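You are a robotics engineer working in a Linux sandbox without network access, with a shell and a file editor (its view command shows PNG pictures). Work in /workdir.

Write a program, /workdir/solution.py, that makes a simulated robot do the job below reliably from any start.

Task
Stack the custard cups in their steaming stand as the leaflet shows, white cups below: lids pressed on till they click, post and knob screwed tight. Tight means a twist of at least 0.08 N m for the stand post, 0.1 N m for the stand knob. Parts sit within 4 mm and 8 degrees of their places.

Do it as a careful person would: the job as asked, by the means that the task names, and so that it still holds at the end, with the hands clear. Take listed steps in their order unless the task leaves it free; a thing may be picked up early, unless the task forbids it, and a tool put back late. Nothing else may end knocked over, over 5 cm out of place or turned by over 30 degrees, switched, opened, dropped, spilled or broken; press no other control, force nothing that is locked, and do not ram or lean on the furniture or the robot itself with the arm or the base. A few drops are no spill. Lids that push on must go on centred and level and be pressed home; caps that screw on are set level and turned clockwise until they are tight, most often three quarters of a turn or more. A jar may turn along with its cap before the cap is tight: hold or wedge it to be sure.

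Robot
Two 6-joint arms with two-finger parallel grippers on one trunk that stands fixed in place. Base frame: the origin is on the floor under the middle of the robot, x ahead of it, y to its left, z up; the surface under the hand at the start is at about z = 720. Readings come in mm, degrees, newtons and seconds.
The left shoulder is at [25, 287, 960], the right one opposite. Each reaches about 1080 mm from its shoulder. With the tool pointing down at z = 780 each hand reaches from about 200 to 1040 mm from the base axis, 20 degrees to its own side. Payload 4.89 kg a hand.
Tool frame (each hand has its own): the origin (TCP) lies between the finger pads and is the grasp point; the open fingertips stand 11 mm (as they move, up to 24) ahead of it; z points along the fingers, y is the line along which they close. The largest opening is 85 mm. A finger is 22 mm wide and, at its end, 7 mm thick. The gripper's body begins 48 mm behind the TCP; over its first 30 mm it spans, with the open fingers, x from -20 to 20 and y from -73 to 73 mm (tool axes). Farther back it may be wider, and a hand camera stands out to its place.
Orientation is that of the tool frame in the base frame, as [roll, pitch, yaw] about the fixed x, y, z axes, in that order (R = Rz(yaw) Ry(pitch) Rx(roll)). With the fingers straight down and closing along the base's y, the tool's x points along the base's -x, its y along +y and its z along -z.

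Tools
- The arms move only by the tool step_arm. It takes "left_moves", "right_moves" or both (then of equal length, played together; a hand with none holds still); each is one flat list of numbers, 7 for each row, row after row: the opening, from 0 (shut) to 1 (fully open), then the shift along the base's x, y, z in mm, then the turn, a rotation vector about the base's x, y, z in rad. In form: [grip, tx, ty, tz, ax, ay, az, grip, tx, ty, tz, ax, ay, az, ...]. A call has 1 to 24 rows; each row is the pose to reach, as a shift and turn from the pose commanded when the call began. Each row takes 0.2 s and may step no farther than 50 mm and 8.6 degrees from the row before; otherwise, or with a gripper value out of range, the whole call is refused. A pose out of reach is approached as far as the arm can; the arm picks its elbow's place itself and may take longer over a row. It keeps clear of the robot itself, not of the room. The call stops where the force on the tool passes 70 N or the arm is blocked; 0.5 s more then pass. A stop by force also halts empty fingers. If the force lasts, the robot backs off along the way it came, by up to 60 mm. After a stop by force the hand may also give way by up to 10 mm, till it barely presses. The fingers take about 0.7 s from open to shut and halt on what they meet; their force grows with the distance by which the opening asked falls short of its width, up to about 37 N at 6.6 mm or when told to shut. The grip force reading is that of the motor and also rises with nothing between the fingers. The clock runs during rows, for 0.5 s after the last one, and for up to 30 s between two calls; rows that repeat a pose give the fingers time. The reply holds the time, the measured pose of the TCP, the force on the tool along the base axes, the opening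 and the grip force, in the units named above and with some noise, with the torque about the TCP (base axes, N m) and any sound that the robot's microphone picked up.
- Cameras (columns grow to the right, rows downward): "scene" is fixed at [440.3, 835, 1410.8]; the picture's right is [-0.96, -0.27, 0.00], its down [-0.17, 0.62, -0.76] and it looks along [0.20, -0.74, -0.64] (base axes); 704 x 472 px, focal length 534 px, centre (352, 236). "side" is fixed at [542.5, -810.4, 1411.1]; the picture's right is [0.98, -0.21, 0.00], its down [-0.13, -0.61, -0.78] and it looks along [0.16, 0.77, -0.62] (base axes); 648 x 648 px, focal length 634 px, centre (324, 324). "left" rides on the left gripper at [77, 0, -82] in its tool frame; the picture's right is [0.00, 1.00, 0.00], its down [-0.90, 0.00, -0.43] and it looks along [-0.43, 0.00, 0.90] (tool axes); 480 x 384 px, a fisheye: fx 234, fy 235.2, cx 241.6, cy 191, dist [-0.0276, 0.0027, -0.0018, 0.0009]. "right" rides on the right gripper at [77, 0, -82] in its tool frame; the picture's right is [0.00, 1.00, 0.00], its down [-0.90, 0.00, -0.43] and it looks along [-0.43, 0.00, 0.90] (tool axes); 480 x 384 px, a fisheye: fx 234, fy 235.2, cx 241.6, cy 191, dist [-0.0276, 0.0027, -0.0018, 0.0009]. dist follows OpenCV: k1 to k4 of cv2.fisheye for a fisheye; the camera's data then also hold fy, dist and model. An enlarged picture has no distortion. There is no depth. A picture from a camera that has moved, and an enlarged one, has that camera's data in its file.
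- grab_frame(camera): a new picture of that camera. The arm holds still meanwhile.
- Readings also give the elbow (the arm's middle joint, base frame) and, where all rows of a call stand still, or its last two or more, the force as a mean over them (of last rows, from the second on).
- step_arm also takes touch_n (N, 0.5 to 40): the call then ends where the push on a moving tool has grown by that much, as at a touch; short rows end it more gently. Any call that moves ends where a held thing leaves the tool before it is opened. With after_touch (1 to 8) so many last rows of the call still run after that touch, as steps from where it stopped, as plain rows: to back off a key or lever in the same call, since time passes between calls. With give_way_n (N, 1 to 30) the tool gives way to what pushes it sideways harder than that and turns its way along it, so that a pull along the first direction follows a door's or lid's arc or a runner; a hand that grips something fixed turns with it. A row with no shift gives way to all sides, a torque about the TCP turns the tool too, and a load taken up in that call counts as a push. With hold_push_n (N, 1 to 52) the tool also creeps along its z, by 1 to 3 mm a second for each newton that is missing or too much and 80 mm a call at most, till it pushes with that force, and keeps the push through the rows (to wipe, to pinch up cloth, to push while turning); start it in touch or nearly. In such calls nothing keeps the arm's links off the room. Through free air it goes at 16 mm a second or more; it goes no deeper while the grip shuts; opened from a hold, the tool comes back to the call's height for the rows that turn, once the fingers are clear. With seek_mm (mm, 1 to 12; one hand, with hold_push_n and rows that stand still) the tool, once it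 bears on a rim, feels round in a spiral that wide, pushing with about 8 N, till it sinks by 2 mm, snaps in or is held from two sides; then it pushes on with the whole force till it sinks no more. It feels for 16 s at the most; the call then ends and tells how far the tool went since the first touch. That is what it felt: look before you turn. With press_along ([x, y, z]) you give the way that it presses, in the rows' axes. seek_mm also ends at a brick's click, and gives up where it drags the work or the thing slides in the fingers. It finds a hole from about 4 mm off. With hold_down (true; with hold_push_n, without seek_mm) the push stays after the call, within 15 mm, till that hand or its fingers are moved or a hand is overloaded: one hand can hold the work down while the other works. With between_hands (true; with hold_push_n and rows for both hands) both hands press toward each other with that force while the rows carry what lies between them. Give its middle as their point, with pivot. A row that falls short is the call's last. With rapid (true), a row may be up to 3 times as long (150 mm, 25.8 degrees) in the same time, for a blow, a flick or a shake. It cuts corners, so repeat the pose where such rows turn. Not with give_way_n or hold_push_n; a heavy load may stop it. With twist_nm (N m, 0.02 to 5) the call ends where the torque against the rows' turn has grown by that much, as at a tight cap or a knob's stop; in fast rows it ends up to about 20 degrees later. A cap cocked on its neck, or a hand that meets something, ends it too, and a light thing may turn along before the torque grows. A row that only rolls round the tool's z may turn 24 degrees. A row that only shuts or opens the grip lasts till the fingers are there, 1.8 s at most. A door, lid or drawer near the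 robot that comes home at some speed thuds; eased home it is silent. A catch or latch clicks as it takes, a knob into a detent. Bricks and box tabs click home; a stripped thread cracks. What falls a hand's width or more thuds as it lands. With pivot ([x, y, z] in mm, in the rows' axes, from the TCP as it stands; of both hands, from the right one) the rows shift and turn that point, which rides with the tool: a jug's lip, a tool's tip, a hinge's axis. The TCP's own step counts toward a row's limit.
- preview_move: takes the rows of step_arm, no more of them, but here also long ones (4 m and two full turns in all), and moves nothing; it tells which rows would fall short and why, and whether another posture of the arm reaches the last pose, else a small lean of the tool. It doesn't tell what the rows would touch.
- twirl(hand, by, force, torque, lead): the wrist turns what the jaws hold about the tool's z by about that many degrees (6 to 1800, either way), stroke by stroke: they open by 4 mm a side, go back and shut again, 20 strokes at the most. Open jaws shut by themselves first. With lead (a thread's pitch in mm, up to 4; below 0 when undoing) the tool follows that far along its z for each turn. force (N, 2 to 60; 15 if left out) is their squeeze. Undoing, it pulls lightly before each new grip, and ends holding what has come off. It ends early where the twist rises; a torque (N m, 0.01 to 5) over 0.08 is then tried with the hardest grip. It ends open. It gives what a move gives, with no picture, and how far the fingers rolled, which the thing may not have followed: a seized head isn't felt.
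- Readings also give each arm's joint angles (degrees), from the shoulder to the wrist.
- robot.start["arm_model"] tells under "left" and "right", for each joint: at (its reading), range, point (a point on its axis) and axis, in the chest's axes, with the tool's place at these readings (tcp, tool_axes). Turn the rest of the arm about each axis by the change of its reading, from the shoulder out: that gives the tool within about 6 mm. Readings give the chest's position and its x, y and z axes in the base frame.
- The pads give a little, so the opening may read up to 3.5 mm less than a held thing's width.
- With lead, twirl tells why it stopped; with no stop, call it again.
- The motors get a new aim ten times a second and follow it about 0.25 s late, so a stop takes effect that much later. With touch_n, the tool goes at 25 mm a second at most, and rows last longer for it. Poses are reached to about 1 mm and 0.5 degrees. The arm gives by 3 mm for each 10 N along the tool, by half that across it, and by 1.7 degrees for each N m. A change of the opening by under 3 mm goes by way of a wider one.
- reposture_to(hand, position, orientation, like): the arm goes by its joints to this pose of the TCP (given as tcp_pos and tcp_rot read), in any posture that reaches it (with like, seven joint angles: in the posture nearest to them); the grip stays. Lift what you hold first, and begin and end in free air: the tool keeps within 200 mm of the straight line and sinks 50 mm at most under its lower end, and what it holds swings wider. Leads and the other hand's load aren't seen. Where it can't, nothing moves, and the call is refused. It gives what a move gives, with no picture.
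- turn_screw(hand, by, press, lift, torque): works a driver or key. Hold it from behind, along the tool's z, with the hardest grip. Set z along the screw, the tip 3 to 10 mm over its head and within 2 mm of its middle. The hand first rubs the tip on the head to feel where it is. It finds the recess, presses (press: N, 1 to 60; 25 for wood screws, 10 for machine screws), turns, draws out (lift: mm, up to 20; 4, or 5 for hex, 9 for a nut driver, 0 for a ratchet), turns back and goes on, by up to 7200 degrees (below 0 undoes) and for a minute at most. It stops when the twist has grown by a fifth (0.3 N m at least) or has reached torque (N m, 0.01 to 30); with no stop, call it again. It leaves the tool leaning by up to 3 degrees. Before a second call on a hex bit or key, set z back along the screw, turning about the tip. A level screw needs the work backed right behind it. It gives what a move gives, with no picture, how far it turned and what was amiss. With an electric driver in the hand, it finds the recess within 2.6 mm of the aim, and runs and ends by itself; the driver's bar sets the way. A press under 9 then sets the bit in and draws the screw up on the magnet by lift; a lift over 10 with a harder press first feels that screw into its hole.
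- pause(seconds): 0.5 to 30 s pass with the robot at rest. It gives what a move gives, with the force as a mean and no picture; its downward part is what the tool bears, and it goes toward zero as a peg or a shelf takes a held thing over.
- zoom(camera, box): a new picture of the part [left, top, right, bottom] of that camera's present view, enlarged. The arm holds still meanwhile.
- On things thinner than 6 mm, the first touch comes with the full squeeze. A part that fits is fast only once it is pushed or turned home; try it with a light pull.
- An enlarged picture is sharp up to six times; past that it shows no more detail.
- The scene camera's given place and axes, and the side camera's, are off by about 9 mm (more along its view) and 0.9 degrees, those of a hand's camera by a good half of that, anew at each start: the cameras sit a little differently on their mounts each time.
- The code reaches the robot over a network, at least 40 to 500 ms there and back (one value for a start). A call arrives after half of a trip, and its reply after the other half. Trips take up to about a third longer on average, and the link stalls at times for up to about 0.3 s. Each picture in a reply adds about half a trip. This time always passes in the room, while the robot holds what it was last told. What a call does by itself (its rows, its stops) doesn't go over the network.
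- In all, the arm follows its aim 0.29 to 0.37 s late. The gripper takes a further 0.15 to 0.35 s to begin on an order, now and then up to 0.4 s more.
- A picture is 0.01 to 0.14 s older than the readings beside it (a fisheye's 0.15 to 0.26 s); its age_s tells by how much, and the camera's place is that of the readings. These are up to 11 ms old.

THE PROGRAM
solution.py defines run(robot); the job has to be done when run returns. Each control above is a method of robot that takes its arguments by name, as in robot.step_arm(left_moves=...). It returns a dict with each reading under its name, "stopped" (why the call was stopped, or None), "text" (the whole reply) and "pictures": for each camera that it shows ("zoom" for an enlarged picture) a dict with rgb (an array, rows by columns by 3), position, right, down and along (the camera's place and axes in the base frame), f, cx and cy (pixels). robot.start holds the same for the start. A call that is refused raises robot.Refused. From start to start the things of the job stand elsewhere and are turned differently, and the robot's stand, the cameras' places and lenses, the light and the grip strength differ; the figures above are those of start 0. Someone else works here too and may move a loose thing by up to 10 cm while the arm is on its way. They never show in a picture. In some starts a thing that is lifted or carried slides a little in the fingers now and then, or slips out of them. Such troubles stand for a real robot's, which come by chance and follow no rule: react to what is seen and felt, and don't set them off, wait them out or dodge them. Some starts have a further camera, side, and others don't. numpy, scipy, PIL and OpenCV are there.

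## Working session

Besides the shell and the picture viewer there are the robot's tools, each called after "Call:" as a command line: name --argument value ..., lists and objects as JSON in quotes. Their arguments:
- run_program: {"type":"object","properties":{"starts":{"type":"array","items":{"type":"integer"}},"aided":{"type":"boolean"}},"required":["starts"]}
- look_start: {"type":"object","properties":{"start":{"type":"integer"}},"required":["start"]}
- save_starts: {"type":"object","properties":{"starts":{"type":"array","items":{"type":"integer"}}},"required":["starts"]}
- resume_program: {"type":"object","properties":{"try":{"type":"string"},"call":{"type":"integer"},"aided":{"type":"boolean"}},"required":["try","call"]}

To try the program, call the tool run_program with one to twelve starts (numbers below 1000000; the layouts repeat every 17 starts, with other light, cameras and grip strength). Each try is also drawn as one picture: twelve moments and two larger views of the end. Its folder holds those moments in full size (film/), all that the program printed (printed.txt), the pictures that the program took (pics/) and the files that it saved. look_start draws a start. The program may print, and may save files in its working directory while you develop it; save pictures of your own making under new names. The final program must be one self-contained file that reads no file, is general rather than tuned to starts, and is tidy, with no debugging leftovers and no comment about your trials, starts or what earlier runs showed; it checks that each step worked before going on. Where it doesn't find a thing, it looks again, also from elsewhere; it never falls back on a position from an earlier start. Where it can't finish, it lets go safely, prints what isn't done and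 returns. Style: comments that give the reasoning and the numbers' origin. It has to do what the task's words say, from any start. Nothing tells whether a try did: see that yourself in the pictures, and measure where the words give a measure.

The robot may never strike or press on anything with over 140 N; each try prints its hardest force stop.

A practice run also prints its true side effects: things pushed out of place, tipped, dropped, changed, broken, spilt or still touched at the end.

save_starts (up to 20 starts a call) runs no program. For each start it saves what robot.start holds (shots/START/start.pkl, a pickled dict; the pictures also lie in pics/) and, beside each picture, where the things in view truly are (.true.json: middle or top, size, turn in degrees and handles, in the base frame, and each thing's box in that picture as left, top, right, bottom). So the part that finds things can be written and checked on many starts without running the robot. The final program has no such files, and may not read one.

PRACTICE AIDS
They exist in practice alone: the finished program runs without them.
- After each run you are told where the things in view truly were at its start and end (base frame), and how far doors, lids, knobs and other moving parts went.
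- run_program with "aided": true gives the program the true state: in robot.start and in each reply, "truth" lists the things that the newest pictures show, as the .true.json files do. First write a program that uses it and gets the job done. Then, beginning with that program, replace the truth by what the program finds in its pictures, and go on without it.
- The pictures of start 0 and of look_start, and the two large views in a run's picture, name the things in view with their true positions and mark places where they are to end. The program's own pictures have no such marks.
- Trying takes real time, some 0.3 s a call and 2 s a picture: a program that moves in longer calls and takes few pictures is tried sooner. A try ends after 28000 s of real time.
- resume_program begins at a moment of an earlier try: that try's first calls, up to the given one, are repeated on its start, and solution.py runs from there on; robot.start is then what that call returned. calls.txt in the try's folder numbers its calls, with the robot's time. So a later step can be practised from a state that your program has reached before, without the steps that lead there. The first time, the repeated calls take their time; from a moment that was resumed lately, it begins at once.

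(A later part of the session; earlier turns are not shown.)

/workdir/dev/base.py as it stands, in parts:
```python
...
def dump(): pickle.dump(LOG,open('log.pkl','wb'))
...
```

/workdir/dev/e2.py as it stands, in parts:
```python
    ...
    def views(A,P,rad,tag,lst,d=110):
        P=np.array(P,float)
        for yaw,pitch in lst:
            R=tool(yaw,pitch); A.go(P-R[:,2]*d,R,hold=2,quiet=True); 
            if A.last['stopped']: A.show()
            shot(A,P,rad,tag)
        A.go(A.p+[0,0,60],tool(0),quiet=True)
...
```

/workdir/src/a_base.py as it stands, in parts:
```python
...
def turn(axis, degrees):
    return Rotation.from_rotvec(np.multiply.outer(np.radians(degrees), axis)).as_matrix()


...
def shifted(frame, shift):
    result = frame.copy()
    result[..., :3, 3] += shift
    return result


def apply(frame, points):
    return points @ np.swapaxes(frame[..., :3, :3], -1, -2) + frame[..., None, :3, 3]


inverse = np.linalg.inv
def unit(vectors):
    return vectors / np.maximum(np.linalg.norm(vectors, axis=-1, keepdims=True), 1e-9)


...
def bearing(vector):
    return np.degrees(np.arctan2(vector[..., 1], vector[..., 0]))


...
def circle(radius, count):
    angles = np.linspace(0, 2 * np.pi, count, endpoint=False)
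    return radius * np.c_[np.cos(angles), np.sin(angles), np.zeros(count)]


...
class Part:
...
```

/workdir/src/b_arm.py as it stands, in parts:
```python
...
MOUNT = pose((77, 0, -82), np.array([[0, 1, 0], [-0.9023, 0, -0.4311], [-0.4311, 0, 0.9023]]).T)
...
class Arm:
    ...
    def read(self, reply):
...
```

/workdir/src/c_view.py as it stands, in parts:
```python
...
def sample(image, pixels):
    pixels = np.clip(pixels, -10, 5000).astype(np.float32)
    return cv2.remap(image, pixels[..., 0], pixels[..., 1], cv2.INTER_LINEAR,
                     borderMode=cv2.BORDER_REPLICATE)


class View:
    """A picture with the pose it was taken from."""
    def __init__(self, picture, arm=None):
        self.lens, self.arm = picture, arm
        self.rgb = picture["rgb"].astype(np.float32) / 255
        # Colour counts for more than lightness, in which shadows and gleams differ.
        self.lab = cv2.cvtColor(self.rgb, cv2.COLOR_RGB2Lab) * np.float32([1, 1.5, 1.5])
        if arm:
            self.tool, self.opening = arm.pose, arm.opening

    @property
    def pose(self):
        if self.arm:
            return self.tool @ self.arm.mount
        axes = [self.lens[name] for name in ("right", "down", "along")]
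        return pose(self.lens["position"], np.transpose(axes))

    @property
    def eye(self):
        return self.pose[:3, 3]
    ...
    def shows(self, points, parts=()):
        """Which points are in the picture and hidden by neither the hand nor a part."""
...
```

Call:
run_program --starts '[4,7,9,12,13,17,20,27,31,33]' --aided true

```text
start 4: the program ran to its end; ended at 70 s after 37 calls; force stops 0; side effects: none; picture: runs/008_start4/film.png
truly, at the start (base frame, mm): stand foot middle [928.0, 140.0, 742.0], turned -90.0 degrees; cup tier middle [933.0, 348.0, 756.0], turned -90.0 degrees; vanilla custard cup middle [790.0, 305.0, 749.0], turned -90.0 degrees; vanilla custard cup middle [790.0, 213.0, 749.0], turned -90.0 degrees; vanilla custard cup middle [700.0, 300.0, 749.0], turned 166.0 degrees; cup tier middle [933.0, -68.0, 756.0], turned -90.0 degrees; chocolate custard cup middle [769.0, 17.0, 749.0], turned 89.0 degrees; chocolate custard cup middle [1044.0, -269.0, 746.0], turned 148.0 degrees; chocolate custard cup middle [780.0, 91.0, 749.0], turned -66.0 degrees; drip cover middle [760.0, 475.0, 737.0], turned -90.0 degrees; stand post middle [968.0, -230.0, 799.0], turned -90.0 degrees; cup lid middle [914.0, 490.0, 734.0], turned -59.0 degrees; cup lid middle [673.0, 223.0, 734.0], turned 1.0 degrees; cup lid middle [670.0, 126.0, 734.0], turned -146.0 degrees; cup lid middle [673.0, 9.0, 734.0], turned 41.0 degrees; cup lid middle [802.0, -102.0, 734.0], turned 77.0 degrees
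truly, at the end (base frame, mm): stand foot middle [928.0, 140.0, 742.0], turned -90.0 degrees; cup tier middle [933.0, 348.0, 756.0], turned -90.0 degrees; vanilla custard cup middle [790.0, 305.0, 749.0], turned -90.0 degrees; vanilla custard cup middle [790.0, 213.0, 749.0], turned -90.0 degrees; vanilla custard cup middle [700.0, 300.0, 749.0], turned 166.0 degrees; cup tier middle [933.0, -68.0, 756.0], turned -90.0 degrees; chocolate custard cup middle [769.0, 17.0, 749.0], turned 89.0 degrees; chocolate custard cup middle [1044.0, -269.0, 746.0], turned 148.0 degrees; chocolate custard cup middle [780.0, 91.0, 749.0], turned -66.0 degrees; drip cover middle [760.0, 475.0, 737.0], turned -90.0 degrees; stand post middle [968.0, -230.0, 799.0], turned -90.0 degrees; cup lid middle [914.0, 490.0, 734.0], turned -59.0 degrees; cup lid middle [673.0, 223.0, 734.0], turned 1.0 degrees; cup lid middle [670.0, 126.0, 734.0], turned -146.0 degrees; cup lid middle [673.0, 9.0, 734.0], turned 41.0 degrees; cup lid middle [802.0, -102.0, 734.0], turned 77.0 degrees

start 7: the program ran to its end; ended at 64 s after 37 calls; force stops 0; side effects: none; picture: runs/008_start7/film.png
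truly, at the start (base frame, mm): stand foot middle [940.0, 143.0, 742.0], turned -90.0 degrees; cup tier middle [945.0, 351.0, 756.0], turned -90.0 degrees; vanilla custard cup middle [797.0, 342.0, 749.0], turned -120.0 degrees; vanilla custard cup middle [802.0, 216.0, 749.0], turned -90.0 degrees; vanilla custard cup middle [802.0, 124.0, 749.0], turned -90.0 degrees; cup tier middle [945.0, -65.0, 756.0], turned -90.0 degrees; chocolate custard cup middle [802.0, 2.0, 749.0], turned -90.0 degrees; chocolate custard cup middle [918.0, -203.0, 749.0], turned -173.0 degrees; chocolate custard cup middle [961.0, -276.0, 749.0], turned 93.0 degrees; drip cover middle [740.0, 512.0, 737.0], turned -108.0 degrees; stand post middle [980.0, -227.0, 799.0], turned -90.0 degrees; cup lid middle [684.0, 322.0, 734.0], turned 141.0 degrees; cup lid middle [718.0, 216.0, 734.0], turned -90.0 degrees; cup lid middle [713.0, 114.0, 734.0], turned 90.0 degrees; cup lid middle [718.0, 2.0, 734.0], turned -90.0 degrees; cup lid middle [757.0, -89.0, 734.0], turned -159.0 degrees
truly, at the end (base frame, mm): stand foot middle [940.0, 143.0, 742.0], turned -90.0 degrees; cup tier middle [945.0, 351.0, 756.0], turned -90.0 degrees; vanilla custard cup middle [797.0, 342.0, 749.0], turned -120.0 degrees; vanilla custard cup middle [802.0, 216.0, 749.0], turned -90.0 degrees; vanilla custard cup middle [802.0, 124.0, 749.0], turned -90.0 degrees; cup tier middle [945.0, -65.0, 756.0], turned -90.0 degrees; chocolate custard cup middle [802.0, 2.0, 749.0], turned -90.0 degrees; chocolate custard cup middle [918.0, -203.0, 749.0], turned -173.0 degrees; chocolate custard cup middle [961.0, -276.0, 749.0], turned 93.0 degrees; drip cover middle [740.0, 512.0, 737.0], turned -108.0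 degrees; stand post middle [980.0, -227.0, 799.0], turned -90.0 degrees; cup lid middle [684.0, 322.0, 734.0], turned 141.0 degrees; cup lid middle [718.0, 216.0, 734.0], turned -90.0 degrees; cup lid middle [713.0, 114.0, 734.0], turned 90.0 degrees; cup lid middle [718.0, 2.0, 734.0], turned -90.0 degrees; cup lid middle [757.0, -89.0, 734.0], turned -159.0 degrees

start 9: the program ran to its end; ended at 63 s after 37 calls; force stops 0; side effects: none; picture: runs/008_start9/film.png
truly, at the start (base frame, mm): stand foot middle [931.0, 199.0, 742.0], turned -89.0 degrees; cup tier middle [932.0, 407.0, 756.0], turned -89.0 degrees; vanilla custard cup middle [797.0, 469.0, 749.0], turned 15.0 degrees; vanilla custard cup middle [792.0, 269.0, 749.0], turned -89.0 degrees; vanilla custard cup middle [794.0, 339.0, 749.0], turned 170.0 degrees; cup tier middle [940.0, -9.0, 756.0], turned -89.0 degrees; chocolate custard cup middle [768.0, 83.0, 749.0], turned -66.0 degrees; chocolate custard cup middle [715.0, -210.0, 749.0], turned -36.0 degrees; chocolate custard cup middle [864.0, -310.0, 741.0], turned 75.0 degrees; drip cover middle [718.0, 612.0, 737.0], turned -78.0 degrees; stand post middle [979.0, -170.0, 799.0], turned -89.0 degrees; cup lid middle [703.0, 382.0, 734.0], turned 33.0 degrees; cup lid middle [686.0, 278.0, 734.0], turned 116.0 degrees; cup lid middle [710.0, 175.0, 734.0], turned -89.0 degrees; cup lid middle [811.0, -56.0, 734.0], turned 95.0 degrees; cup lid middle [672.0, 35.0, 734.0], turned -117.0 degrees
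truly, at the end (base frame, mm): stand foot middle [931.0, 199.0, 742.0], turned -89.0 degrees; cup tier middle [932.0, 407.0, 756.0], turned -89.0 degrees; vanilla custard cup middle [797.0, 469.0, 749.0], turned 15.0 degrees; vanilla custard cup middle [792.0, 269.0, 749.0], turned -89.0 degrees; vanilla custard cup middle [794.0, 339.0, 749.0], turned 170.0 degrees; cup tier middle [940.0, -9.0, 756.0], turned -89.0 degrees; chocolate custard cup middle [768.0, 83.0, 749.0], turned -66.0 degrees; chocolate custard cup middle [715.0, -210.0, 749.0], turned -36.0 degrees; chocolate custard cup middle [864.0, -310.0, 741.0], turned 75.0 degrees; drip cover middle [718.0, 612.0, 737.0], turned -78.0 degrees; stand post middle [979.0, -170.0, 799.0], turned -89.0 degrees; cup lid middle [703.0, 382.0, 734.0], turned 33.0 degrees; cup lid middle [686.0, 278.0, 734.0], turned 116.0 degrees; cup lid middle [710.0, 175.0, 734.0], turned -89.0 degrees; cup lid middle [811.0, -56.0, 734.0], turned 95.0 degrees; cup lid middle [672.0, 35.0, 734.0], turned -117.0 degrees

start 12: the program ran to its end; ended at 73 s after 37 calls; force stops 0; side effects: none; picture: runs/008_start12/film.png
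truly, at the start (base frame, mm): stand foot middle [878.0, 190.0, 742.0], turned -90.0 degrees; cup tier middle [883.0, 398.0, 756.0], turned -90.0 degrees; vanilla custard cup middle [629.0, 436.0, 749.0], turned -68.0 degrees; vanilla custard cup middle [667.0, 249.0, 749.0], turned -99.0 degrees; vanilla custard cup middle [740.0, 171.0, 749.0], turned -90.0 degrees; cup tier middle [883.0, -18.0, 756.0], turned -90.0 degrees; chocolate custard cup middle [625.0, -35.0, 749.0], turned 152.0 degrees; chocolate custard cup middle [805.0, -153.0, 749.0], turned 85.0 degrees; chocolate custard cup middle [705.0, -158.0, 749.0], turned -61.0 degrees; drip cover middle [757.0, 597.0, 737.0], turned 11.0 degrees; stand post middle [918.0, -180.0, 799.0], turned -90.0 degrees; cup lid middle [722.0, 389.0, 734.0], turned 177.0 degrees; cup lid middle [613.0, 330.0, 733.0], turned -92.0 degrees; cup lid middle [612.0, 151.0, 733.0], turned 71.0 degrees; cup lid middle [656.0, 49.0, 734.0], turned -90.0 degrees; cup lid middle [830.0, -282.0, 726.0], turned -124.0 degrees
truly, at the end (base frame, mm): stand foot middle [878.0, 190.0, 742.0], turned -90.0 degrees; cup tier middle [883.0, 398.0, 756.0], turned -90.0 degrees; vanilla custard cup middle [629.0, 436.0, 749.0], turned -68.0 degrees; vanilla custard cup middle [667.0, 249.0, 749.0], turned -99.0 degrees; vanilla custard cup middle [740.0, 171.0, 749.0], turned -90.0 degrees; cup tier middle [883.0, -18.0, 756.0], turned -90.0 degrees; chocolate custard cup middle [625.0, -35.0, 749.0], turned 152.0 degrees; chocolate custard cup middle [805.0, -153.0, 749.0], turned 85.0 degrees; chocolate custard cup middle [705.0, -158.0, 749.0], turned -61.0 degrees; drip cover middle [757.0, 597.0, 737.0], turned 11.0 degrees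; stand post middle [918.0, -180.0, 799.0], turned -90.0 degrees; cup lid middle [722.0, 389.0, 734.0], turned 177.0 degrees; cup lid middle [613.0, 330.0, 733.0], turned -92.0 degrees; cup lid middle [612.0, 151.0, 733.0], turned 71.0 degrees; cup lid middle [656.0, 49.0, 734.0], turned -90.0 degrees; cup lid middle [830.0, -282.0, 726.0], turned -124.0 degrees

start 13: the program ran to its end; ended at 67 s after 37 calls; force stops 0; side effects: none; picture: runs/008_start13/film.png
truly, at the start (base frame, mm): stand foot middle [828.0, 40.0, 742.0], turned -90.0 degrees; cup tier middle [833.0, 248.0, 756.0], turned -90.0 degrees; vanilla custard cup middle [690.0, 205.0, 749.0], turned -90.0 degrees; vanilla custard cup middle [690.0, 113.0, 749.0], turned -90.0 degrees; vanilla custard cup middle [690.0, 21.0, 749.0], turned -90.0 degrees; cup tier middle [833.0, -168.0, 756.0], turned -90.0 degrees; chocolate custard cup middle [690.0, -101.0, 749.0], turned -90.0 degrees; chocolate custard cup middle [835.0, -409.0, 745.0], turned -123.0 degrees; chocolate custard cup middle [701.0, -311.0, 749.0], turned 112.0 degrees; drip cover middle [621.0, 413.0, 737.0], turned 131.0 degrees; stand post middle [868.0, -330.0, 799.0], turned -90.0 degrees; cup lid middle [580.0, 239.0, 734.0], turned 54.0 degrees; cup lid middle [570.0, 111.0, 734.0], turned -78.0 degrees; cup lid middle [585.0, 13.0, 734.0], turned 153.0 degrees; cup lid middle [606.0, -101.0, 734.0], turned -90.0 degrees; cup lid middle [658.0, -403.0, 732.0], turned 134.0 degrees
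truly, at the end (base frame, mm): stand foot middle [828.0, 40.0, 742.0], turned -90.0 degrees; cup tier middle [833.0, 248.0, 756.0], turned -90.0 degrees; vanilla custard cup middle [690.0, 205.0, 749.0], turned -90.0 degrees; vanilla custard cup middle [690.0, 113.0, 749.0], turned -90.0 degrees; vanilla custard cup middle [690.0, 21.0, 749.0], turned -90.0 degrees; cup tier middle [833.0, -168.0, 756.0], turned -90.0 degrees; chocolate custard cup middle [690.0, -101.0, 749.0], turned -90.0 degrees; chocolate custard cup middle [835.0, -409.0, 745.0], turned -123.0 degrees; chocolate custard cup middle [701.0, -311.0, 749.0], turned 112.0 degrees; drip cover middle [621.0, 413.0, 737.0], turned 131.0 degrees; stand post middle [868.0, -330.0, 799.0], turned -90.0 degrees; cup lid middle [580.0, 239.0, 734.0], turned 54.0 degrees; cup lid middle [570.0, 111.0, 734.0], turned -78.0 degrees; cup lid middle [585.0, 13.0, 734.0], turned 153.0 degrees; cup lid middle [606.0, -101.0, 734.0], turned -90.0 degrees; cup lid middle [658.0, -403.0, 732.0], turned 134.0 degrees

start 17: the program ran to its end; ended at 70 s after 36 calls; force stops 0; side effects: none; picture: runs/008_start17/film.png
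truly, at the start (base frame, mm): stand foot middle [830.0, 53.0, 742.0], turned -91.0 degrees; cup tier middle [840.0, 261.0, 756.0], turned -91.0 degrees; vanilla custard cup middle [826.0, 400.0, 749.0], turned -70.0 degrees; vanilla custard cup middle [694.0, 129.0, 749.0], turned -91.0 degrees; vanilla custard cup middle [604.0, -3.0, 749.0], turned 101.0 degrees; cup tier middle [831.0, -155.0, 756.0], turned -91.0 degrees; chocolate custard cup middle [674.0, -98.0, 749.0], turned -3.0 degrees; chocolate custard cup middle [835.0, -387.0, 747.0], turned -125.0 degrees; chocolate custard cup middle [676.0, -391.0, 746.0], turned 133.0 degrees; drip cover middle [669.0, 391.0, 737.0], turned -91.0 degrees; stand post middle [863.0, -318.0, 799.0], turned -91.0 degrees; cup lid middle [602.0, 252.0, 734.0], turned -120.0 degrees; cup lid middle [586.0, 135.0, 734.0], turned 117.0 degrees; cup lid middle [698.0, 245.0, 734.0], turned 113.0 degrees; cup lid middle [590.0, -97.0, 734.0], turned 166.0 degrees; cup lid middle [604.0, -176.0, 734.0], turned -91.0 degrees
truly, at the end (base frame, mm): stand foot middle [830.0, 53.0, 742.0], turned -91.0 degrees; cup tier middle [840.0, 261.0, 756.0], turned -91.0 degrees; vanilla custard cup middle [826.0, 400.0, 749.0], turned -70.0 degrees; vanilla custard cup middle [694.0, 129.0, 749.0], turned -91.0 degrees; vanilla custard cup middle [604.0, -3.0, 749.0], turned 101.0 degrees; cup tier middle [831.0, -155.0, 756.0], turned -91.0 degrees; chocolate custard cup middle [674.0, -98.0, 749.0], turned -3.0 degrees; chocolate custard cup middle [835.0, -387.0, 747.0], turned -125.0 degrees; chocolate custard cup middle [676.0, -391.0, 746.0], turned 133.0 degrees; drip cover middle [669.0, 391.0, 737.0], turned -91.0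 degrees; stand post middle [863.0, -318.0, 799.0], turned -91.0 degrees; cup lid middle [602.0, 252.0, 734.0], turned -120.0 degrees; cup lid middle [586.0, 135.0, 734.0], turned 117.0 degrees; cup lid middle [698.0, 245.0, 734.0], turned 113.0 degrees; cup lid middle [590.0, -97.0, 734.0], turned 166.0 degrees; cup lid middle [604.0, -176.0, 734.0], turned -91.0 degrees

start 20: the program ran to its end; ended at 75 s after 36 calls; force stops 0; side effects: none; picture: runs/008_start20/film.png
truly, at the start (base frame, mm): stand foot middle [875.0, 108.0, 742.0], turned -88.0 degrees; cup tier middle [875.0, 316.0, 756.0], turned -88.0 degrees; vanilla custard cup middle [734.0, 230.0, 749.0], turned 167.0 degrees; vanilla custard cup middle [846.0, 450.0, 749.0], turned 87.0 degrees; vanilla custard cup middle [738.0, 85.0, 749.0], turned -88.0 degrees; cup tier middle [873.0, -84.0, 756.0], turned -177.0 degrees; chocolate custard cup middle [734.0, -16.0, 749.0], turned -169.0 degrees; chocolate custard cup middle [821.0, -249.0, 749.0], turned -98.0 degrees; chocolate custard cup middle [852.0, -408.0, 741.0], turned -149.0 degrees; drip cover middle [698.0, 438.0, 737.0], turned -88.0 degrees; stand post middle [925.0, -261.0, 799.0], turned -88.0 degrees; cup lid middle [649.0, 267.0, 734.0], turned -88.0 degrees; cup lid middle [651.0, 175.0, 734.0], turned -88.0 degrees; cup lid middle [611.0, 77.0, 733.0], turned 43.0 degrees; cup lid middle [656.0, -20.0, 734.0], turned 81.0 degrees; cup lid middle [643.0, -145.0, 734.0], turned 24.0 degrees
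truly, at the end (base frame, mm): stand foot middle [875.0, 108.0, 742.0], turned -88.0 degrees; cup tier middle [875.0, 316.0, 756.0], turned -88.0 degrees; vanilla custard cup middle [734.0, 230.0, 749.0], turned 167.0 degrees; vanilla custard cup middle [846.0, 450.0, 749.0], turned 87.0 degrees; vanilla custard cup middle [738.0, 85.0, 749.0], turned -88.0 degrees; cup tier middle [873.0, -84.0, 756.0], turned -177.0 degrees; chocolate custard cup middle [734.0, -16.0, 749.0], turned -169.0 degrees; chocolate custard cup middle [821.0, -249.0, 749.0], turned -98.0 degrees; chocolate custard cup middle [852.0, -408.0, 741.0], turned -149.0 degrees; drip cover middle [698.0, 438.0, 737.0], turned -88.0 degrees; stand post middle [925.0, -261.0, 799.0], turned -88.0 degrees; cup lid middle [649.0, 267.0, 734.0], turned -88.0 degrees; cup lid middle [651.0, 175.0, 734.0], turned -88.0 degrees; cup lid middle [611.0, 77.0, 733.0], turned 43.0 degrees; cup lid middle [656.0, -20.0, 734.0], turned 81.0 degrees; cup lid middle [643.0, -145.0, 734.0], turned 24.0 degrees

start 27: the program ran to its end; ended at 69 s after 37 calls; force stops 0; side effects: none; picture: runs/008_start27/film.png
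truly, at the start (base frame, mm): stand foot middle [928.0, 190.0, 742.0], turned -90.0 degrees; cup tier middle [933.0, 398.0, 756.0], turned -90.0 degrees; vanilla custard cup middle [792.0, 372.0, 749.0], turned -173.0 degrees; vanilla custard cup middle [795.0, 298.0, 749.0], turned -173.0 degrees; vanilla custard cup middle [785.0, -147.0, 749.0], turned -16.0 degrees; cup tier middle [933.0, -18.0, 756.0], turned -90.0 degrees; chocolate custard cup middle [788.0, -38.0, 749.0], turned 90.0 degrees; chocolate custard cup middle [674.0, -210.0, 749.0], turned 178.0 degrees; chocolate custard cup middle [1038.0, -207.0, 747.0], turned 85.0 degrees; drip cover middle [746.0, 590.0, 737.0], turned 98.0 degrees; stand post middle [968.0, -180.0, 799.0], turned -90.0 degrees; cup lid middle [708.0, 340.0, 734.0], turned 58.0 degrees; cup lid middle [677.0, 239.0, 734.0], turned 148.0 degrees; cup lid middle [675.0, 139.0, 734.0], turned -147.0 degrees; cup lid middle [787.0, 128.0, 734.0], turned -2.0 degrees; cup lid middle [671.0, 12.0, 734.0], turned -97.0 degrees
truly, at the end (base frame, mm): stand foot middle [928.0, 190.0, 742.0], turned -90.0 degrees; cup tier middle [933.0, 398.0, 756.0], turned -90.0 degrees; vanilla custard cup middle [792.0, 372.0, 749.0], turned -173.0 degrees; vanilla custard cup middle [795.0, 298.0, 749.0], turned -173.0 degrees; vanilla custard cup middle [785.0, -147.0, 749.0], turned -16.0 degrees; cup tier middle [933.0, -18.0, 756.0], turned -90.0 degrees; chocolate custard cup middle [788.0, -38.0, 749.0], turned 90.0 degrees; chocolate custard cup middle [674.0, -210.0, 749.0], turned 178.0 degrees; chocolate custard cup middle [1038.0, -207.0, 747.0], turned 85.0 degrees; drip cover middle [746.0, 590.0, 737.0], turned 98.0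 degrees; stand post middle [968.0, -180.0, 799.0], turned -90.0 degrees; cup lid middle [708.0, 340.0, 734.0], turned 58.0 degrees; cup lid middle [677.0, 239.0, 734.0], turned 148.0 degrees; cup lid middle [675.0, 139.0, 734.0], turned -147.0 degrees; cup lid middle [787.0, 128.0, 734.0], turned -2.0 degrees; cup lid middle [671.0, 12.0, 734.0], turned -97.0 degrees

start 31: the program ran to its end; ended at 65 s after 38 calls; force stops 0; side effects: none; picture: runs/008_start31/film.png
truly, at the start (base frame, mm): stand foot middle [828.0, 90.0, 742.0], turned -90.0 degrees; cup tier middle [833.0, 298.0, 756.0], turned -90.0 degrees; vanilla custard cup middle [586.0, 183.0, 749.0], turned 94.0 degrees; vanilla custard cup middle [690.0, 137.0, 749.0], turned -90.0 degrees; vanilla custard cup middle [690.0, 71.0, 749.0], turned -90.0 degrees; cup tier middle [833.0, -118.0, 756.0], turned -90.0 degrees; chocolate custard cup middle [685.0, -32.0, 749.0], turned -125.0 degrees; chocolate custard cup middle [655.0, -144.0, 749.0], turned -163.0 degrees; chocolate custard cup middle [851.0, -359.0, 745.0], turned 94.0 degrees; drip cover middle [693.0, 519.0, 737.0], turned 150.0 degrees; stand post middle [868.0, -280.0, 799.0], turned -90.0 degrees; cup lid middle [564.0, 269.0, 733.0], turned 159.0 degrees; cup lid middle [563.0, -24.0, 733.0], turned -71.0 degrees; cup lid middle [606.0, 71.0, 734.0], turned -90.0 degrees; cup lid middle [710.0, -268.0, 734.0], turned -98.0 degrees; cup lid middle [738.0, -353.0, 732.0], turned -163.0 degrees
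truly, at the end (base frame, mm): stand foot middle [828.0, 90.0, 742.0], turned -90.0 degrees; cup tier middle [833.0, 298.0, 756.0], turned -90.0 degrees; vanilla custard cup middle [586.0, 183.0, 749.0], turned 94.0 degrees; vanilla custard cup middle [690.0, 137.0, 749.0], turned -90.0 degrees; vanilla custard cup middle [690.0, 71.0, 749.0], turned -90.0 degrees; cup tier middle [833.0, -118.0, 756.0], turned -90.0 degrees; chocolate custard cup middle [685.0, -32.0, 749.0], turned -125.0 degrees; chocolate custard cup middle [655.0, -144.0, 749.0], turned -163.0 degrees; chocolate custard cup middle [851.0, -359.0, 745.0], turned 94.0 degrees; drip cover middle [693.0, 519.0, 737.0], turned 150.0 degrees; stand post middle [868.0, -280.0, 799.0], turned -90.0 degrees; cup lid middle [564.0, 269.0, 733.0], turned 159.0 degrees; cup lid middle [563.0, -24.0, 733.0], turned -71.0 degrees; cup lid middle [606.0, 71.0, 734.0], turned -90.0 degrees; cup lid middle [710.0, -268.0, 734.0], turned -98.0 degrees; cup lid middle [738.0, -353.0, 732.0], turned -163.0 degrees

start 33: the program ran to its end; ended at 71 s after 37 calls; force stops 0; side effects: none; picture: runs/008_start33/film.png
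truly, at the start (base frame, mm): stand foot middle [778.0, 190.0, 742.0], turned -90.0 degrees; cup tier middle [783.0, 398.0, 756.0], turned -90.0 degrees; vanilla custard cup middle [640.0, 411.0, 749.0], turned 13.0 degrees; vanilla custard cup middle [605.0, 260.0, 749.0], turned 8.0 degrees; vanilla custard cup middle [641.0, 137.0, 749.0], turned -165.0 degrees; cup tier middle [783.0, -18.0, 756.0], turned -90.0 degrees; chocolate custard cup middle [635.0, -81.0, 749.0], turned -143.0 degrees; chocolate custard cup middle [591.0, -217.0, 749.0], turned -44.0 degrees; chocolate custard cup middle [696.0, -263.0, 745.0], turned -106.0 degrees; drip cover middle [670.0, 591.0, 737.0], turned -175.0 degrees; stand post middle [818.0, -180.0, 799.0], turned -90.0 degrees; cup lid middle [522.0, 417.0, 734.0], turned 13.0 degrees; cup lid middle [525.0, 249.0, 734.0], turned -78.0 degrees; cup lid middle [532.0, 157.0, 734.0], turned 151.0 degrees; cup lid middle [556.0, 49.0, 734.0], turned -90.0 degrees; cup lid middle [516.0, -59.0, 734.0], turned -180.0 degrees
truly, at the end (base frame, mm): stand foot middle [778.0, 190.0, 742.0], turned -90.0 degrees; cup tier middle [783.0, 398.0, 756.0], turned -90.0 degrees; vanilla custard cup middle [640.0, 411.0, 749.0], turned 13.0 degrees; vanilla custard cup middle [605.0, 260.0, 749.0], turned 8.0 degrees; vanilla custard cup middle [641.0, 137.0, 749.0], turned -165.0 degrees; cup tier middle [783.0, -18.0, 756.0], turned -90.0 degrees; chocolate custard cup middle [635.0, -81.0, 749.0], turned -143.0 degrees; chocolate custard cup middle [591.0, -217.0, 749.0], turned -44.0 degrees; chocolate custard cup middle [696.0, -263.0, 745.0], turned -106.0 degrees; drip cover middle [670.0, 591.0, 737.0], turned -175.0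 degrees; stand post middle [818.0, -180.0, 799.0], turned -90.0 degrees; cup lid middle [522.0, 417.0, 734.0], turned 13.0 degrees; cup lid middle [525.0, 249.0, 734.0], turned -78.0 degrees; cup lid middle [532.0, 157.0, 734.0], turned 151.0 degrees; cup lid middle [583.0, -9.0, 734.0], turned -92.0 degrees; cup lid middle [516.0, -59.0, 734.0], turned -180.0 degrees
```

```bash
cd /workdir; ls runs/008_start4/pics | head -30; cat > dev/sm.py <<'E'
import pickle,sys,cv2,numpy as np
rows=[]
for r in sys.argv[2:]:
    L=pickle.load(open(f'/workdir/runs/{r}/log.pkl','rb'))
    S=[l for l in L if l['tag']=='survey']; S.sort(key=lambda l:l['tool'][1,3])
    rows.append(np.hstack([l['pic']['rgb'][:,:,::-1] for l in S]))
cv2.imwrite(sys.argv[1],np.vstack(rows))
print(S[0]['pic'].keys(), S[0]['pic']['rgb'].shape,S[0]['pic']['f'],S[0]['pic']['cx'],S[0]['pic']['cy'])
E
python dev/sm.py /tmp/m.png 008_start4 008_start12 008_start13
```

```text
000_left.json
000_left.png
000_right.json
000_right.png
000_scene.json
000_scene.png
000_side.json
000_side.png
005_zoom.json
005_zoom.png
008_zoom.json
008_zoom.png
010_zoom.json
010_zoom.png
013_zoom.json
013_zoom.png
015_zoom.json
015_zoom.png
018_zoom.json
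018_zoom.png
021_zoom.json
021_zoom.png
023_zoom.json
023_zoom.png
029_zoom.json
029_zoom.png
031_zoom.json
031_zoom.png
034_zoom.json
034_zoom.png
dict_keys(['position', 'right', 'down', 'along', 'f', 'cx', 'cy', 'age_s', 'rgb']) (480, 480, 3) 295.5 238.8 326.4
```

View /tmp/m.png

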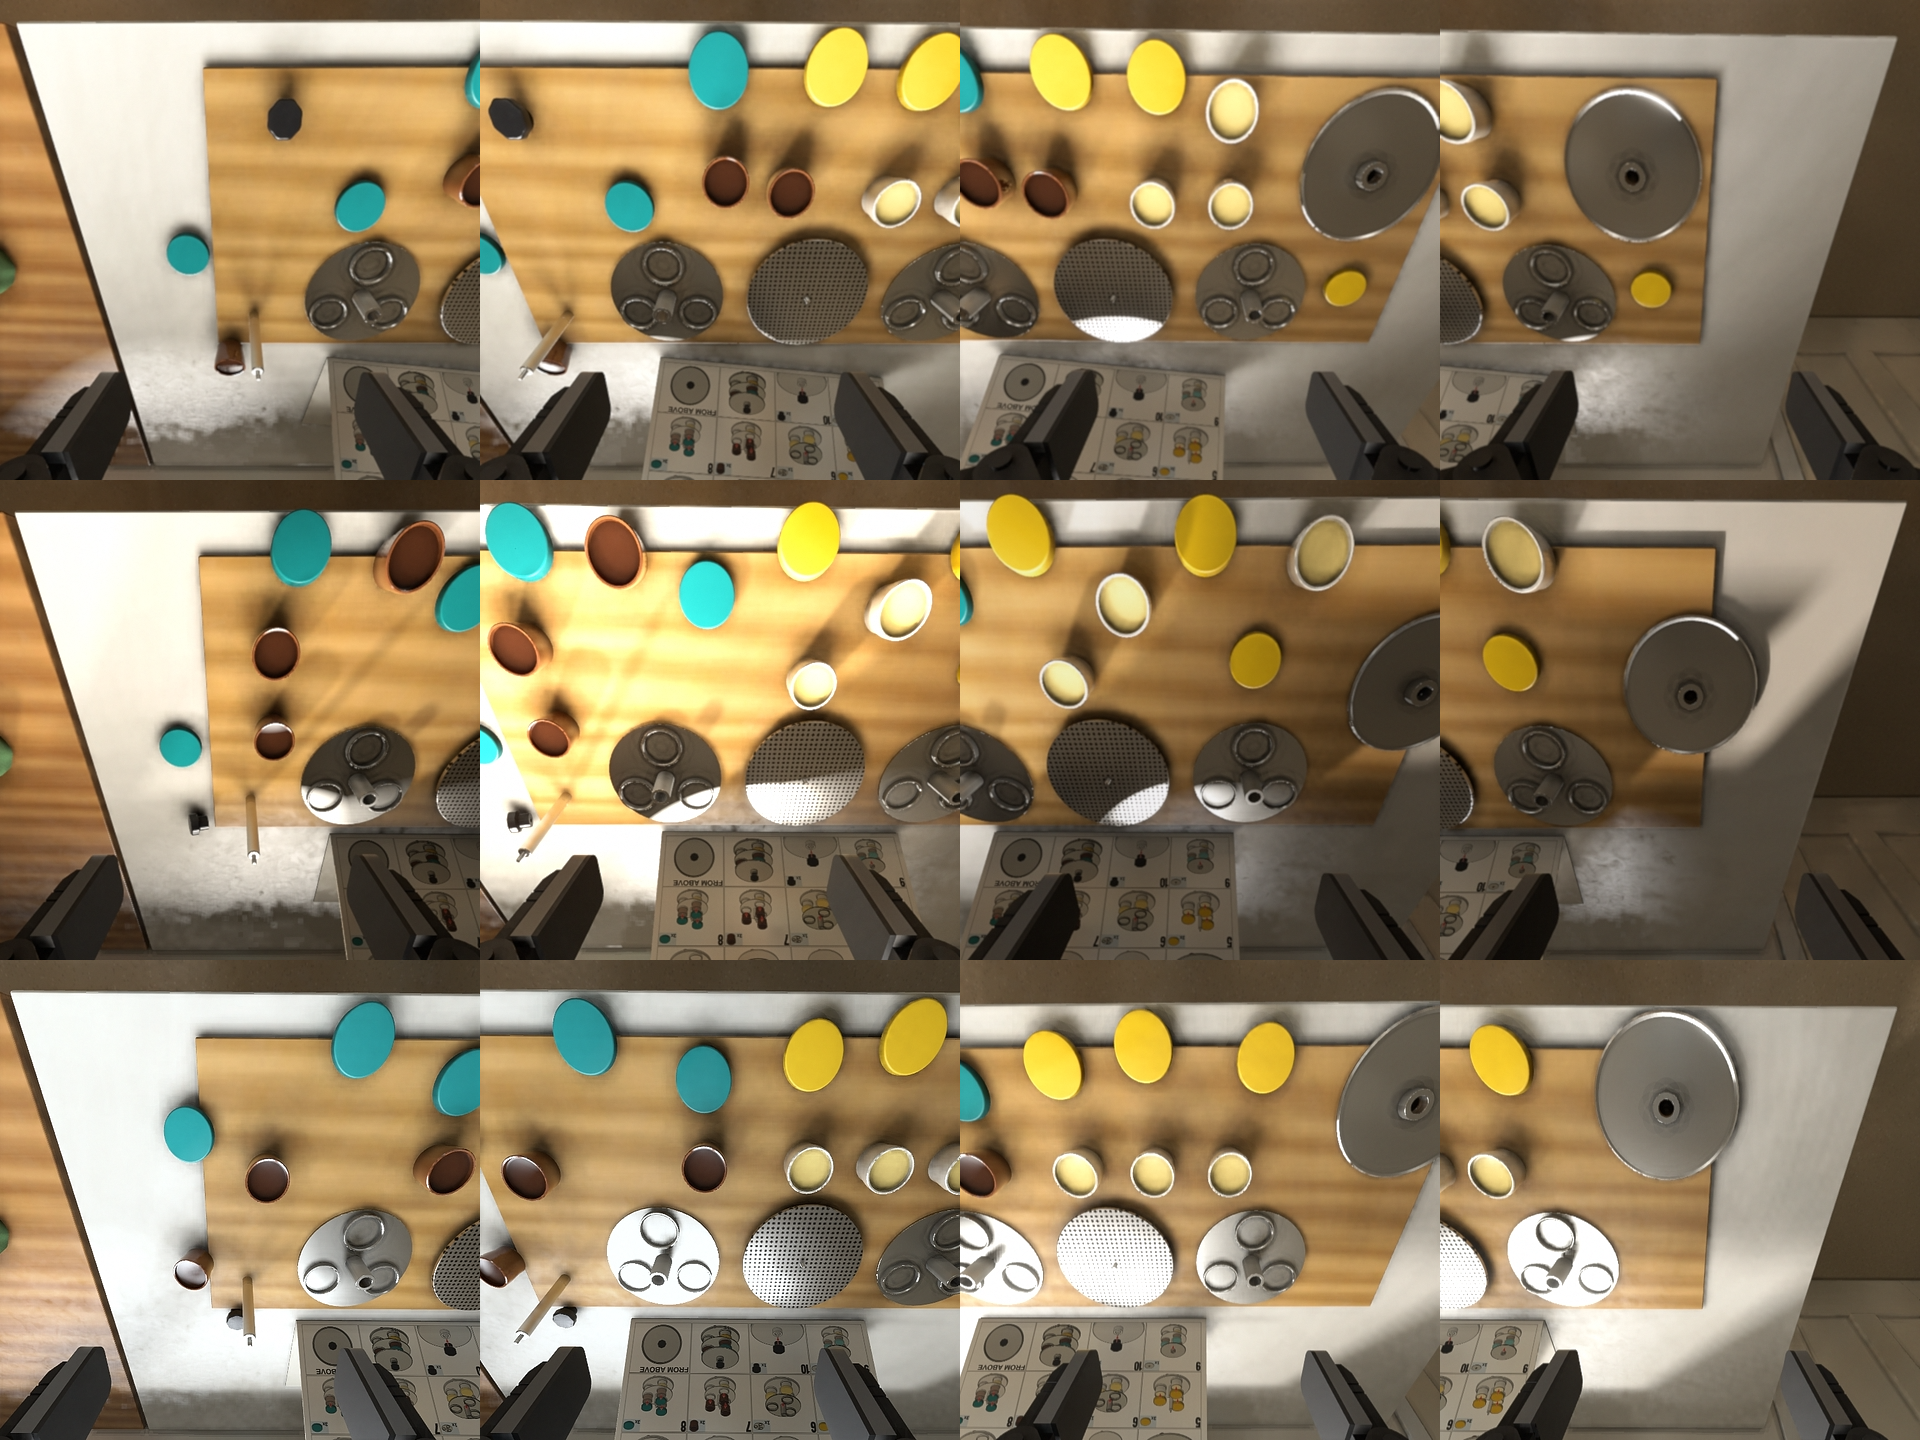

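```bash
cd /workdir; cat > src/d_fit.py <<'E'


# ---------------------------------------------------------- fitting outlines

def outline(part, eye):
    """Points on the edges that the part may show from there, and the edges' directions."""
    shape, eye = part.shape, apply(inverse(part.pose), eye[None])[0]
    points, tangents = [], []
    for rim in shape.rims + shape.backs:
        spokes = circle(1, 14 + int(rim[3]))
        if rim in shape.backs:
            spokes = spokes[spokes @ (eye - rim[:3]) < rim[3]]
        points.append(spokes * rim[3] + rim[:3])
        tangents.append(np.cross(Z, spokes))
    for x, y, z0, r0, z1, r1 in shape.walls:
        level = eye[:2] - (x, y)
        cosine = (r0 + (r1 - r0) * (eye[2] - z0) / (z1 - z0)) / (np.linalg.norm(level) + 1e-9)
        if abs(cosine) < 1:
            grazing = bearing(level) + np.array([-1, 1]) * math.degrees(math.acos(cosine))
            shares = np.linspace(0.1, 0.9, 4 + int((z1 - z0) / 4))
            for spoke in turn(Z, grazing) @ X:
                low, high = spoke * r0 + (x, y, z0), spoke * r1 + (x, y, z1)
                points.append(low + np.outer(shares, high - low))
                tangents.append(np.tile(unit(high - low), (len(shares), 1)))
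    return apply(part.pose, np.vstack(points)), np.vstack(tangents) @ part.pose[:3, :3].T


def shown_outline(parts, view, others=()):
    points, tangents = map(np.vstack, zip(*(outline(part, view.eye) for part in parts)))
    shown = view.shows(points, {*parts, *others})
    return points[shown], tangents[shown]


HALF = 40   # samples of an edge profile to either side of the outline


def edge_profiles(view, pixels, normals, step):
    """How edge-like the picture is along each normal, sampled every `step` pixels.

    The response saturates, so that a gleam weighs no more than a faint rim, and
    its local mean is taken off, so that texture earns nothing.
    """
    blur, width = max(0.9, 0.8 * step), 1.5 * max(step, 1)
    along = pixels[:, None] + normals[:, None] * step * np.arange(-HALF - 1, HALF + 2)[:, None]
    beside = width * normals[:, None, ::-1] * (1, -1)
    image = view.blurred(blur)
    left, middle, right = (sample(image, along + side * beside) for side in (-1, 0, 1))
    mean = (left + middle + right) / 3
    slope = (np.linalg.norm(mean[:, 2:] - mean[:, :-2], axis=2) / (2 * step)
             - np.linalg.norm(right - left, axis=2)[:, 1:-1] / (4 * width)).clip(0) * blur
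    response = slope / (slope + 2)
    return response - 0.7 * gaussian_filter1d(response, 4 * blur / step, axis=1)


def fit(parts, views, spread, frame=None, others=(), scales=(1, 0.35, 0.12)):
    """Move the parts as one body to where their outline lies best on the pictures' edges.

    `spread` bounds the shifts along and turns about the axes of `frame`.  For small
    moves each outline point slides along its normal in proportion, so thousands of
    moves can be scored by look-up; that finds the true match among the many
    near-by edges.  Returns the match: about 0.4 if true, under 0.2 by chance.
    """
    random = np.random.default_rng(0)
    frame = pose(parts[0].middle) if frame is None else frame
    spread, gone, quality = np.array(spread, float), np.zeros(6), 0.0

    def motion(change):
        rotation = Rotation.from_rotvec(np.radians(change[3:])).as_matrix()
        return frame @ pose(change[:3], rotation) @ inverse(frame)

    for scale in scales:
        slides, tables = [], []
        for view in views:
            points, tangents = shown_outline(parts, view, others)
            if len(points) < 12:
                continue
            pixels = view.pixels(points)
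            normals = unit(view.pixels(points + 0.1 * tangents) - pixels)[:, ::-1] * (1, -1)
            slide = np.stack([((view.pixels(apply(motion(change), points)) - pixels) * normals)
                              .sum(1) for change in np.diag(spread * scale / 100)]) * 100
            step = max(0.5, 1.3 * np.percentile(np.linalg.norm(slide, axis=0), 90) / HALF)
            slides.append(slide / step)
            tables.append(edge_profiles(view, pixels, normals, step))
        if not slides:
            return 0.0
        slide, table = np.hstack(slides).astype(np.float32), np.vstack(tables)
        rows = np.arange(len(table), dtype=np.float32)
        moves = random.uniform(-1, 1, (2000, 6)) * (spread > 0)
        moves[0] = 0
        for slack, noise in ((5, 0.15), (3, 0.08), (3, 0.04), (1, 0.02), (1, 0.01), (1, 0)):
            columns = moves.astype(np.float32) @ slide + HALF
            match = cv2.remap(maximum_filter1d(table, slack, axis=1), columns,
                              np.broadcast_to(rows, columns.shape), cv2.INTER_LINEAR).mean(1)
            # A slight pull to the start holds what the pictures leave open.
            order = np.argsort(0.01 * ((gone + scale * moves) ** 2).sum(1) - match)
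            best, quality = moves[order[:30]], float(match[order[0]])
            scatter = noise * random.standard_normal((600, 6)) * (spread > 0)
            moves = np.vstack([best, np.repeat(best, 20, axis=0) + scatter])
        gone += scale * best[0]
        change = motion(best[0] * spread * scale)
        frame = shifted(frame, (change @ frame - frame)[:3, 3])
        for part in parts:
            part.pose = change @ part.pose
    for part in parts:
        part.quality = quality
    return quality


def hand_eye(views, lid):
    """Correct the camera's place on the hand from views of one lid; returns the misfit.

    Seen from several sides, the lid can stay in one spot only with the true mount.
    """
    arm = views[0].arm
    for reach in (14, 3):
        sightings = []
        for view in views:
            seen = Part("lid", lid.pose)
            fit([seen], [view], (reach, reach, reach, 1, 1, 0))
            sightings.append((inverse(view.pose) @ (*seen.middle, 1))[:3])
        rays = unit(np.array(sightings))

        def mount(unknowns):
            return MOUNT @ pose(unknowns[:3], Rotation.from_rotvec(unknowns[3:6] / 100).as_matrix())

        def misfits(unknowns):
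            cameras = np.array([view.tool for view in views]) @ mount(unknowns)
            errors = (inverse(cameras) @ (*unknowns[6:], 1))[:, :3] - sightings
            # Distance, judged by size, is five times less sure than direction.
            return errors - 0.8 * rays * (errors * rays).sum(1, keepdims=True)

        result = least_squares(
            lambda unknowns: np.r_[misfits(unknowns).ravel(), 0.02 * unknowns[:6]],
            np.r_[np.zeros(6), lid.middle], loss="soft_l1", f_scale=0.3).x
        arm.mount, lid.pose = mount(result), shifted(lid.pose, result[6:] - lid.middle)
    return np.linalg.norm(misfits(result), axis=1).max()
E
python - <<'E'
import re
p='/workdir/src/c_view.py'; s=open(p).read()
s=s.replace('''    @property
    def eye(self):''','''    def blurred(self, sigma):
        return cv2.GaussianBlur(self.lab, (0, 0), sigma)

    @property
    def eye(self):''')
open(p,'w').write(s)
E
cat > dev/load.py <<'E'
import sys,os,glob,pickle,json,time,types
import numpy as np, cv2
np.set_printoptions(precision=2,suppress=True,linewidth=200)
src=''.join(open(f).read() for f in sorted(glob.glob('/workdir/src/[a-z]_*.py')))
open('/tmp/sol_now.py','w').write(src)
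exec(compile(src,'/tmp/sol_now.py','exec'),globals())
class FakeArm:
    def __init__(s,side): s.side=side; s.mount=MOUNT
def loadrun(r):
    L=pickle.load(open(f'/workdir/runs/{r}/log.pkl','rb')); arms={s:FakeArm(s) for s in ('left','right')}; out=[]
    for l in L:
        a=arms[l['side']]; a.pose=l['tool']; a.opening=l['opening']; v=View(l['pic'],a); v.tag=l['tag']; out.append(v)
    return arms,out
def truth(n):
    T={}
    n=n%17; best=None
    for f in glob.glob(f'/workdir/shots/{n}/pics/*.true.json'):
        for t in json.load(open(f))['things']: T[(t['name'],tuple(t['centre']))]=t
    return list(T.values())
def draw(view,parts,others=(),k=2,col=(255,0,255)):
    im=cv2.resize(view.lens['rgb'][:,:,::-1],None,fx=k,fy=k,interpolation=cv2.INTER_CUBIC)
    for p in parts:
        P,_=shown_outline([p],view,others)
        for u in view.pixels(P): cv2.circle(im,(int((u[0]*k+(k-1)/2)*16),int((u[1]*k+(k-1)/2)*16)),16,col,-1,cv2.LINE_AA,4)
    return im
RUNS=['006_start6','007_start2']+[f'008_start{n}' for n in (4,7,9,12,13,17,20,27,31,33)]
E
cat > dev/t_cal.py <<'E'
exec(open('/workdir/dev/load.py').read())
M={}
for r in RUNS:
    arms,V=loadrun(r)
    for s in arms:
        vs=[v for v in V if v.arm.side==s and v.tag!='survey']; P=vs[0].tag[1]
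        lid=Part('lid',pose(P-(0,0,6)+(5,-4,0))); t=time.time()
        e=hand_eye(vs,lid); d=inverse(MOUNT)@arms[s].mount
        print(r,s,round(e,2),(arms[s].mount-MOUNT)[:3,3],np.degrees(Rotation.from_matrix(d[:3,:3]).as_rotvec()),lid.pose[:3,3]-P+(0,0,6),round(time.time()-t,1))
        M[r,s]=arms[s].mount
pickle.dump(M,open('/tmp/mounts.pkl','wb'))
E
python dev/t_cal.py
```

```text
006_start6 left 0.19 [-4.45  1.58  4.24] [ 0.39  0.15 -0.58] [-0.05 -0.04  1.58] 0.4
006_start6 right 0.23 [ 5.77  1.86 -3.82] [-0.19 -0.41  0.85] [ 0.17 -0.02  0.79] 0.4
007_start2 left 0.13 [-1.4  -3.36 -6.12] [ 0.25  0.21 -1.05] [-0.03  0.11  0.31] 0.5
007_start2 right 0.12 [-4.13 -0.37  6.9 ] [ 0.1  -0.2   0.12] [0.23 0.11 0.67] 0.5
008_start4 left 0.41 [-1.62 -1.97 -3.86] [-0.44  0.32 -0.02] [ 0.14 -0.12 -0.  ] 0.4
008_start4 right 0.31 [-6.93  4.22  2.74] [-0.24 -1.93  4.08] [ 0.12 -0.1   0.84] 0.4
008_start7 left 0.24 [-0.07 -1.38 -5.82] [0.08 0.08 1.89] [-0.2  -0.56  0.09] 0.4
008_start7 right 0.18 [8.58 0.66 0.5 ] [-0.28  0.5  -1.97] [-0.03 -0.4   0.04] 0.5
008_start9 left 0.21 [ 1.37 -0.4   5.87] [-0.34 -0.08  1.11] [ 0.49 -0.46  0.23] 0.4
008_start9 right 0.21 [-1.21  1.59 -0.34] [-0.08  1.15 -1.92] [-0.46 -0.09  0.34] 0.4
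008_start12 left 0.21 [-3.85  3.67 11.88] [-0.39 -0.96  2.86] [0.05 0.26 0.59] 0.4
008_start12 right 0.38 [-6.94  4.52  4.61] [ 0.12 -1.03  2.93] [ 0.2   0.18 -0.34] 0.4
008_start13 left 0.22 [ 7.7   2.86 -4.98] [-0.29 -1.22  2.25] [0.01 0.2  0.67] 0.4
008_start13 right 0.24 [-3.    2.67  5.63] [ 0.22  1.21 -2.42] [-0.02  0.28  0.62] 0.4
008_start17 left 0.27 [-1.13  3.28 -0.99] [-0.06 -0.67  1.98] [-0.06 -0.43  0.2 ] 0.4
008_start17 right 0.18 [1.14 1.4  6.04] [-0.14 -0.11 -0.2 ] [ 0.54 -0.5   0.59] 0.4
008_start20 left 0.16 [-1.31 -1.93  2.21] [-0.27  0.52 -1.65] [-0.13 -0.34  0.67] 0.4
008_start20 right 0.2 [ 0.3  -0.75 -2.06] [ 0.56  0.71 -0.84] [-0.26 -0.17  0.58] 0.5
008_start27 left 0.15 [ 3.5  -6.19 -7.63] [ 0.34  0.8  -1.24] [ 0.   -0.09  0.55] 0.4
008_start27 right 0.16 [ 3.98 -0.93  0.65] [ 0.19  0.57 -1.47] [-0.07  0.06  1.23] 0.4
008_start31 left 0.24 [-0.73 -0.75 -6.24] [-0.41  0.37 -1.28] [-0.    0.37  0.8 ] 0.4
008_start31 right 0.22 [-1.99  0.26 -6.58] [-0.13 -0.27  0.08] [-0.    0.11  0.48] 0.4
008_start33 left 0.19 [  5.87   1.12 -11.28] [-0.33  0.29 -1.16] [-0.16  0.05  0.45] 0.4
008_start33 right 2.11 [-1.66  2.25 -7.69] [ 1.79  0.39 -0.3 ] [-4.64  2.59  5.4 ] 0.4
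```

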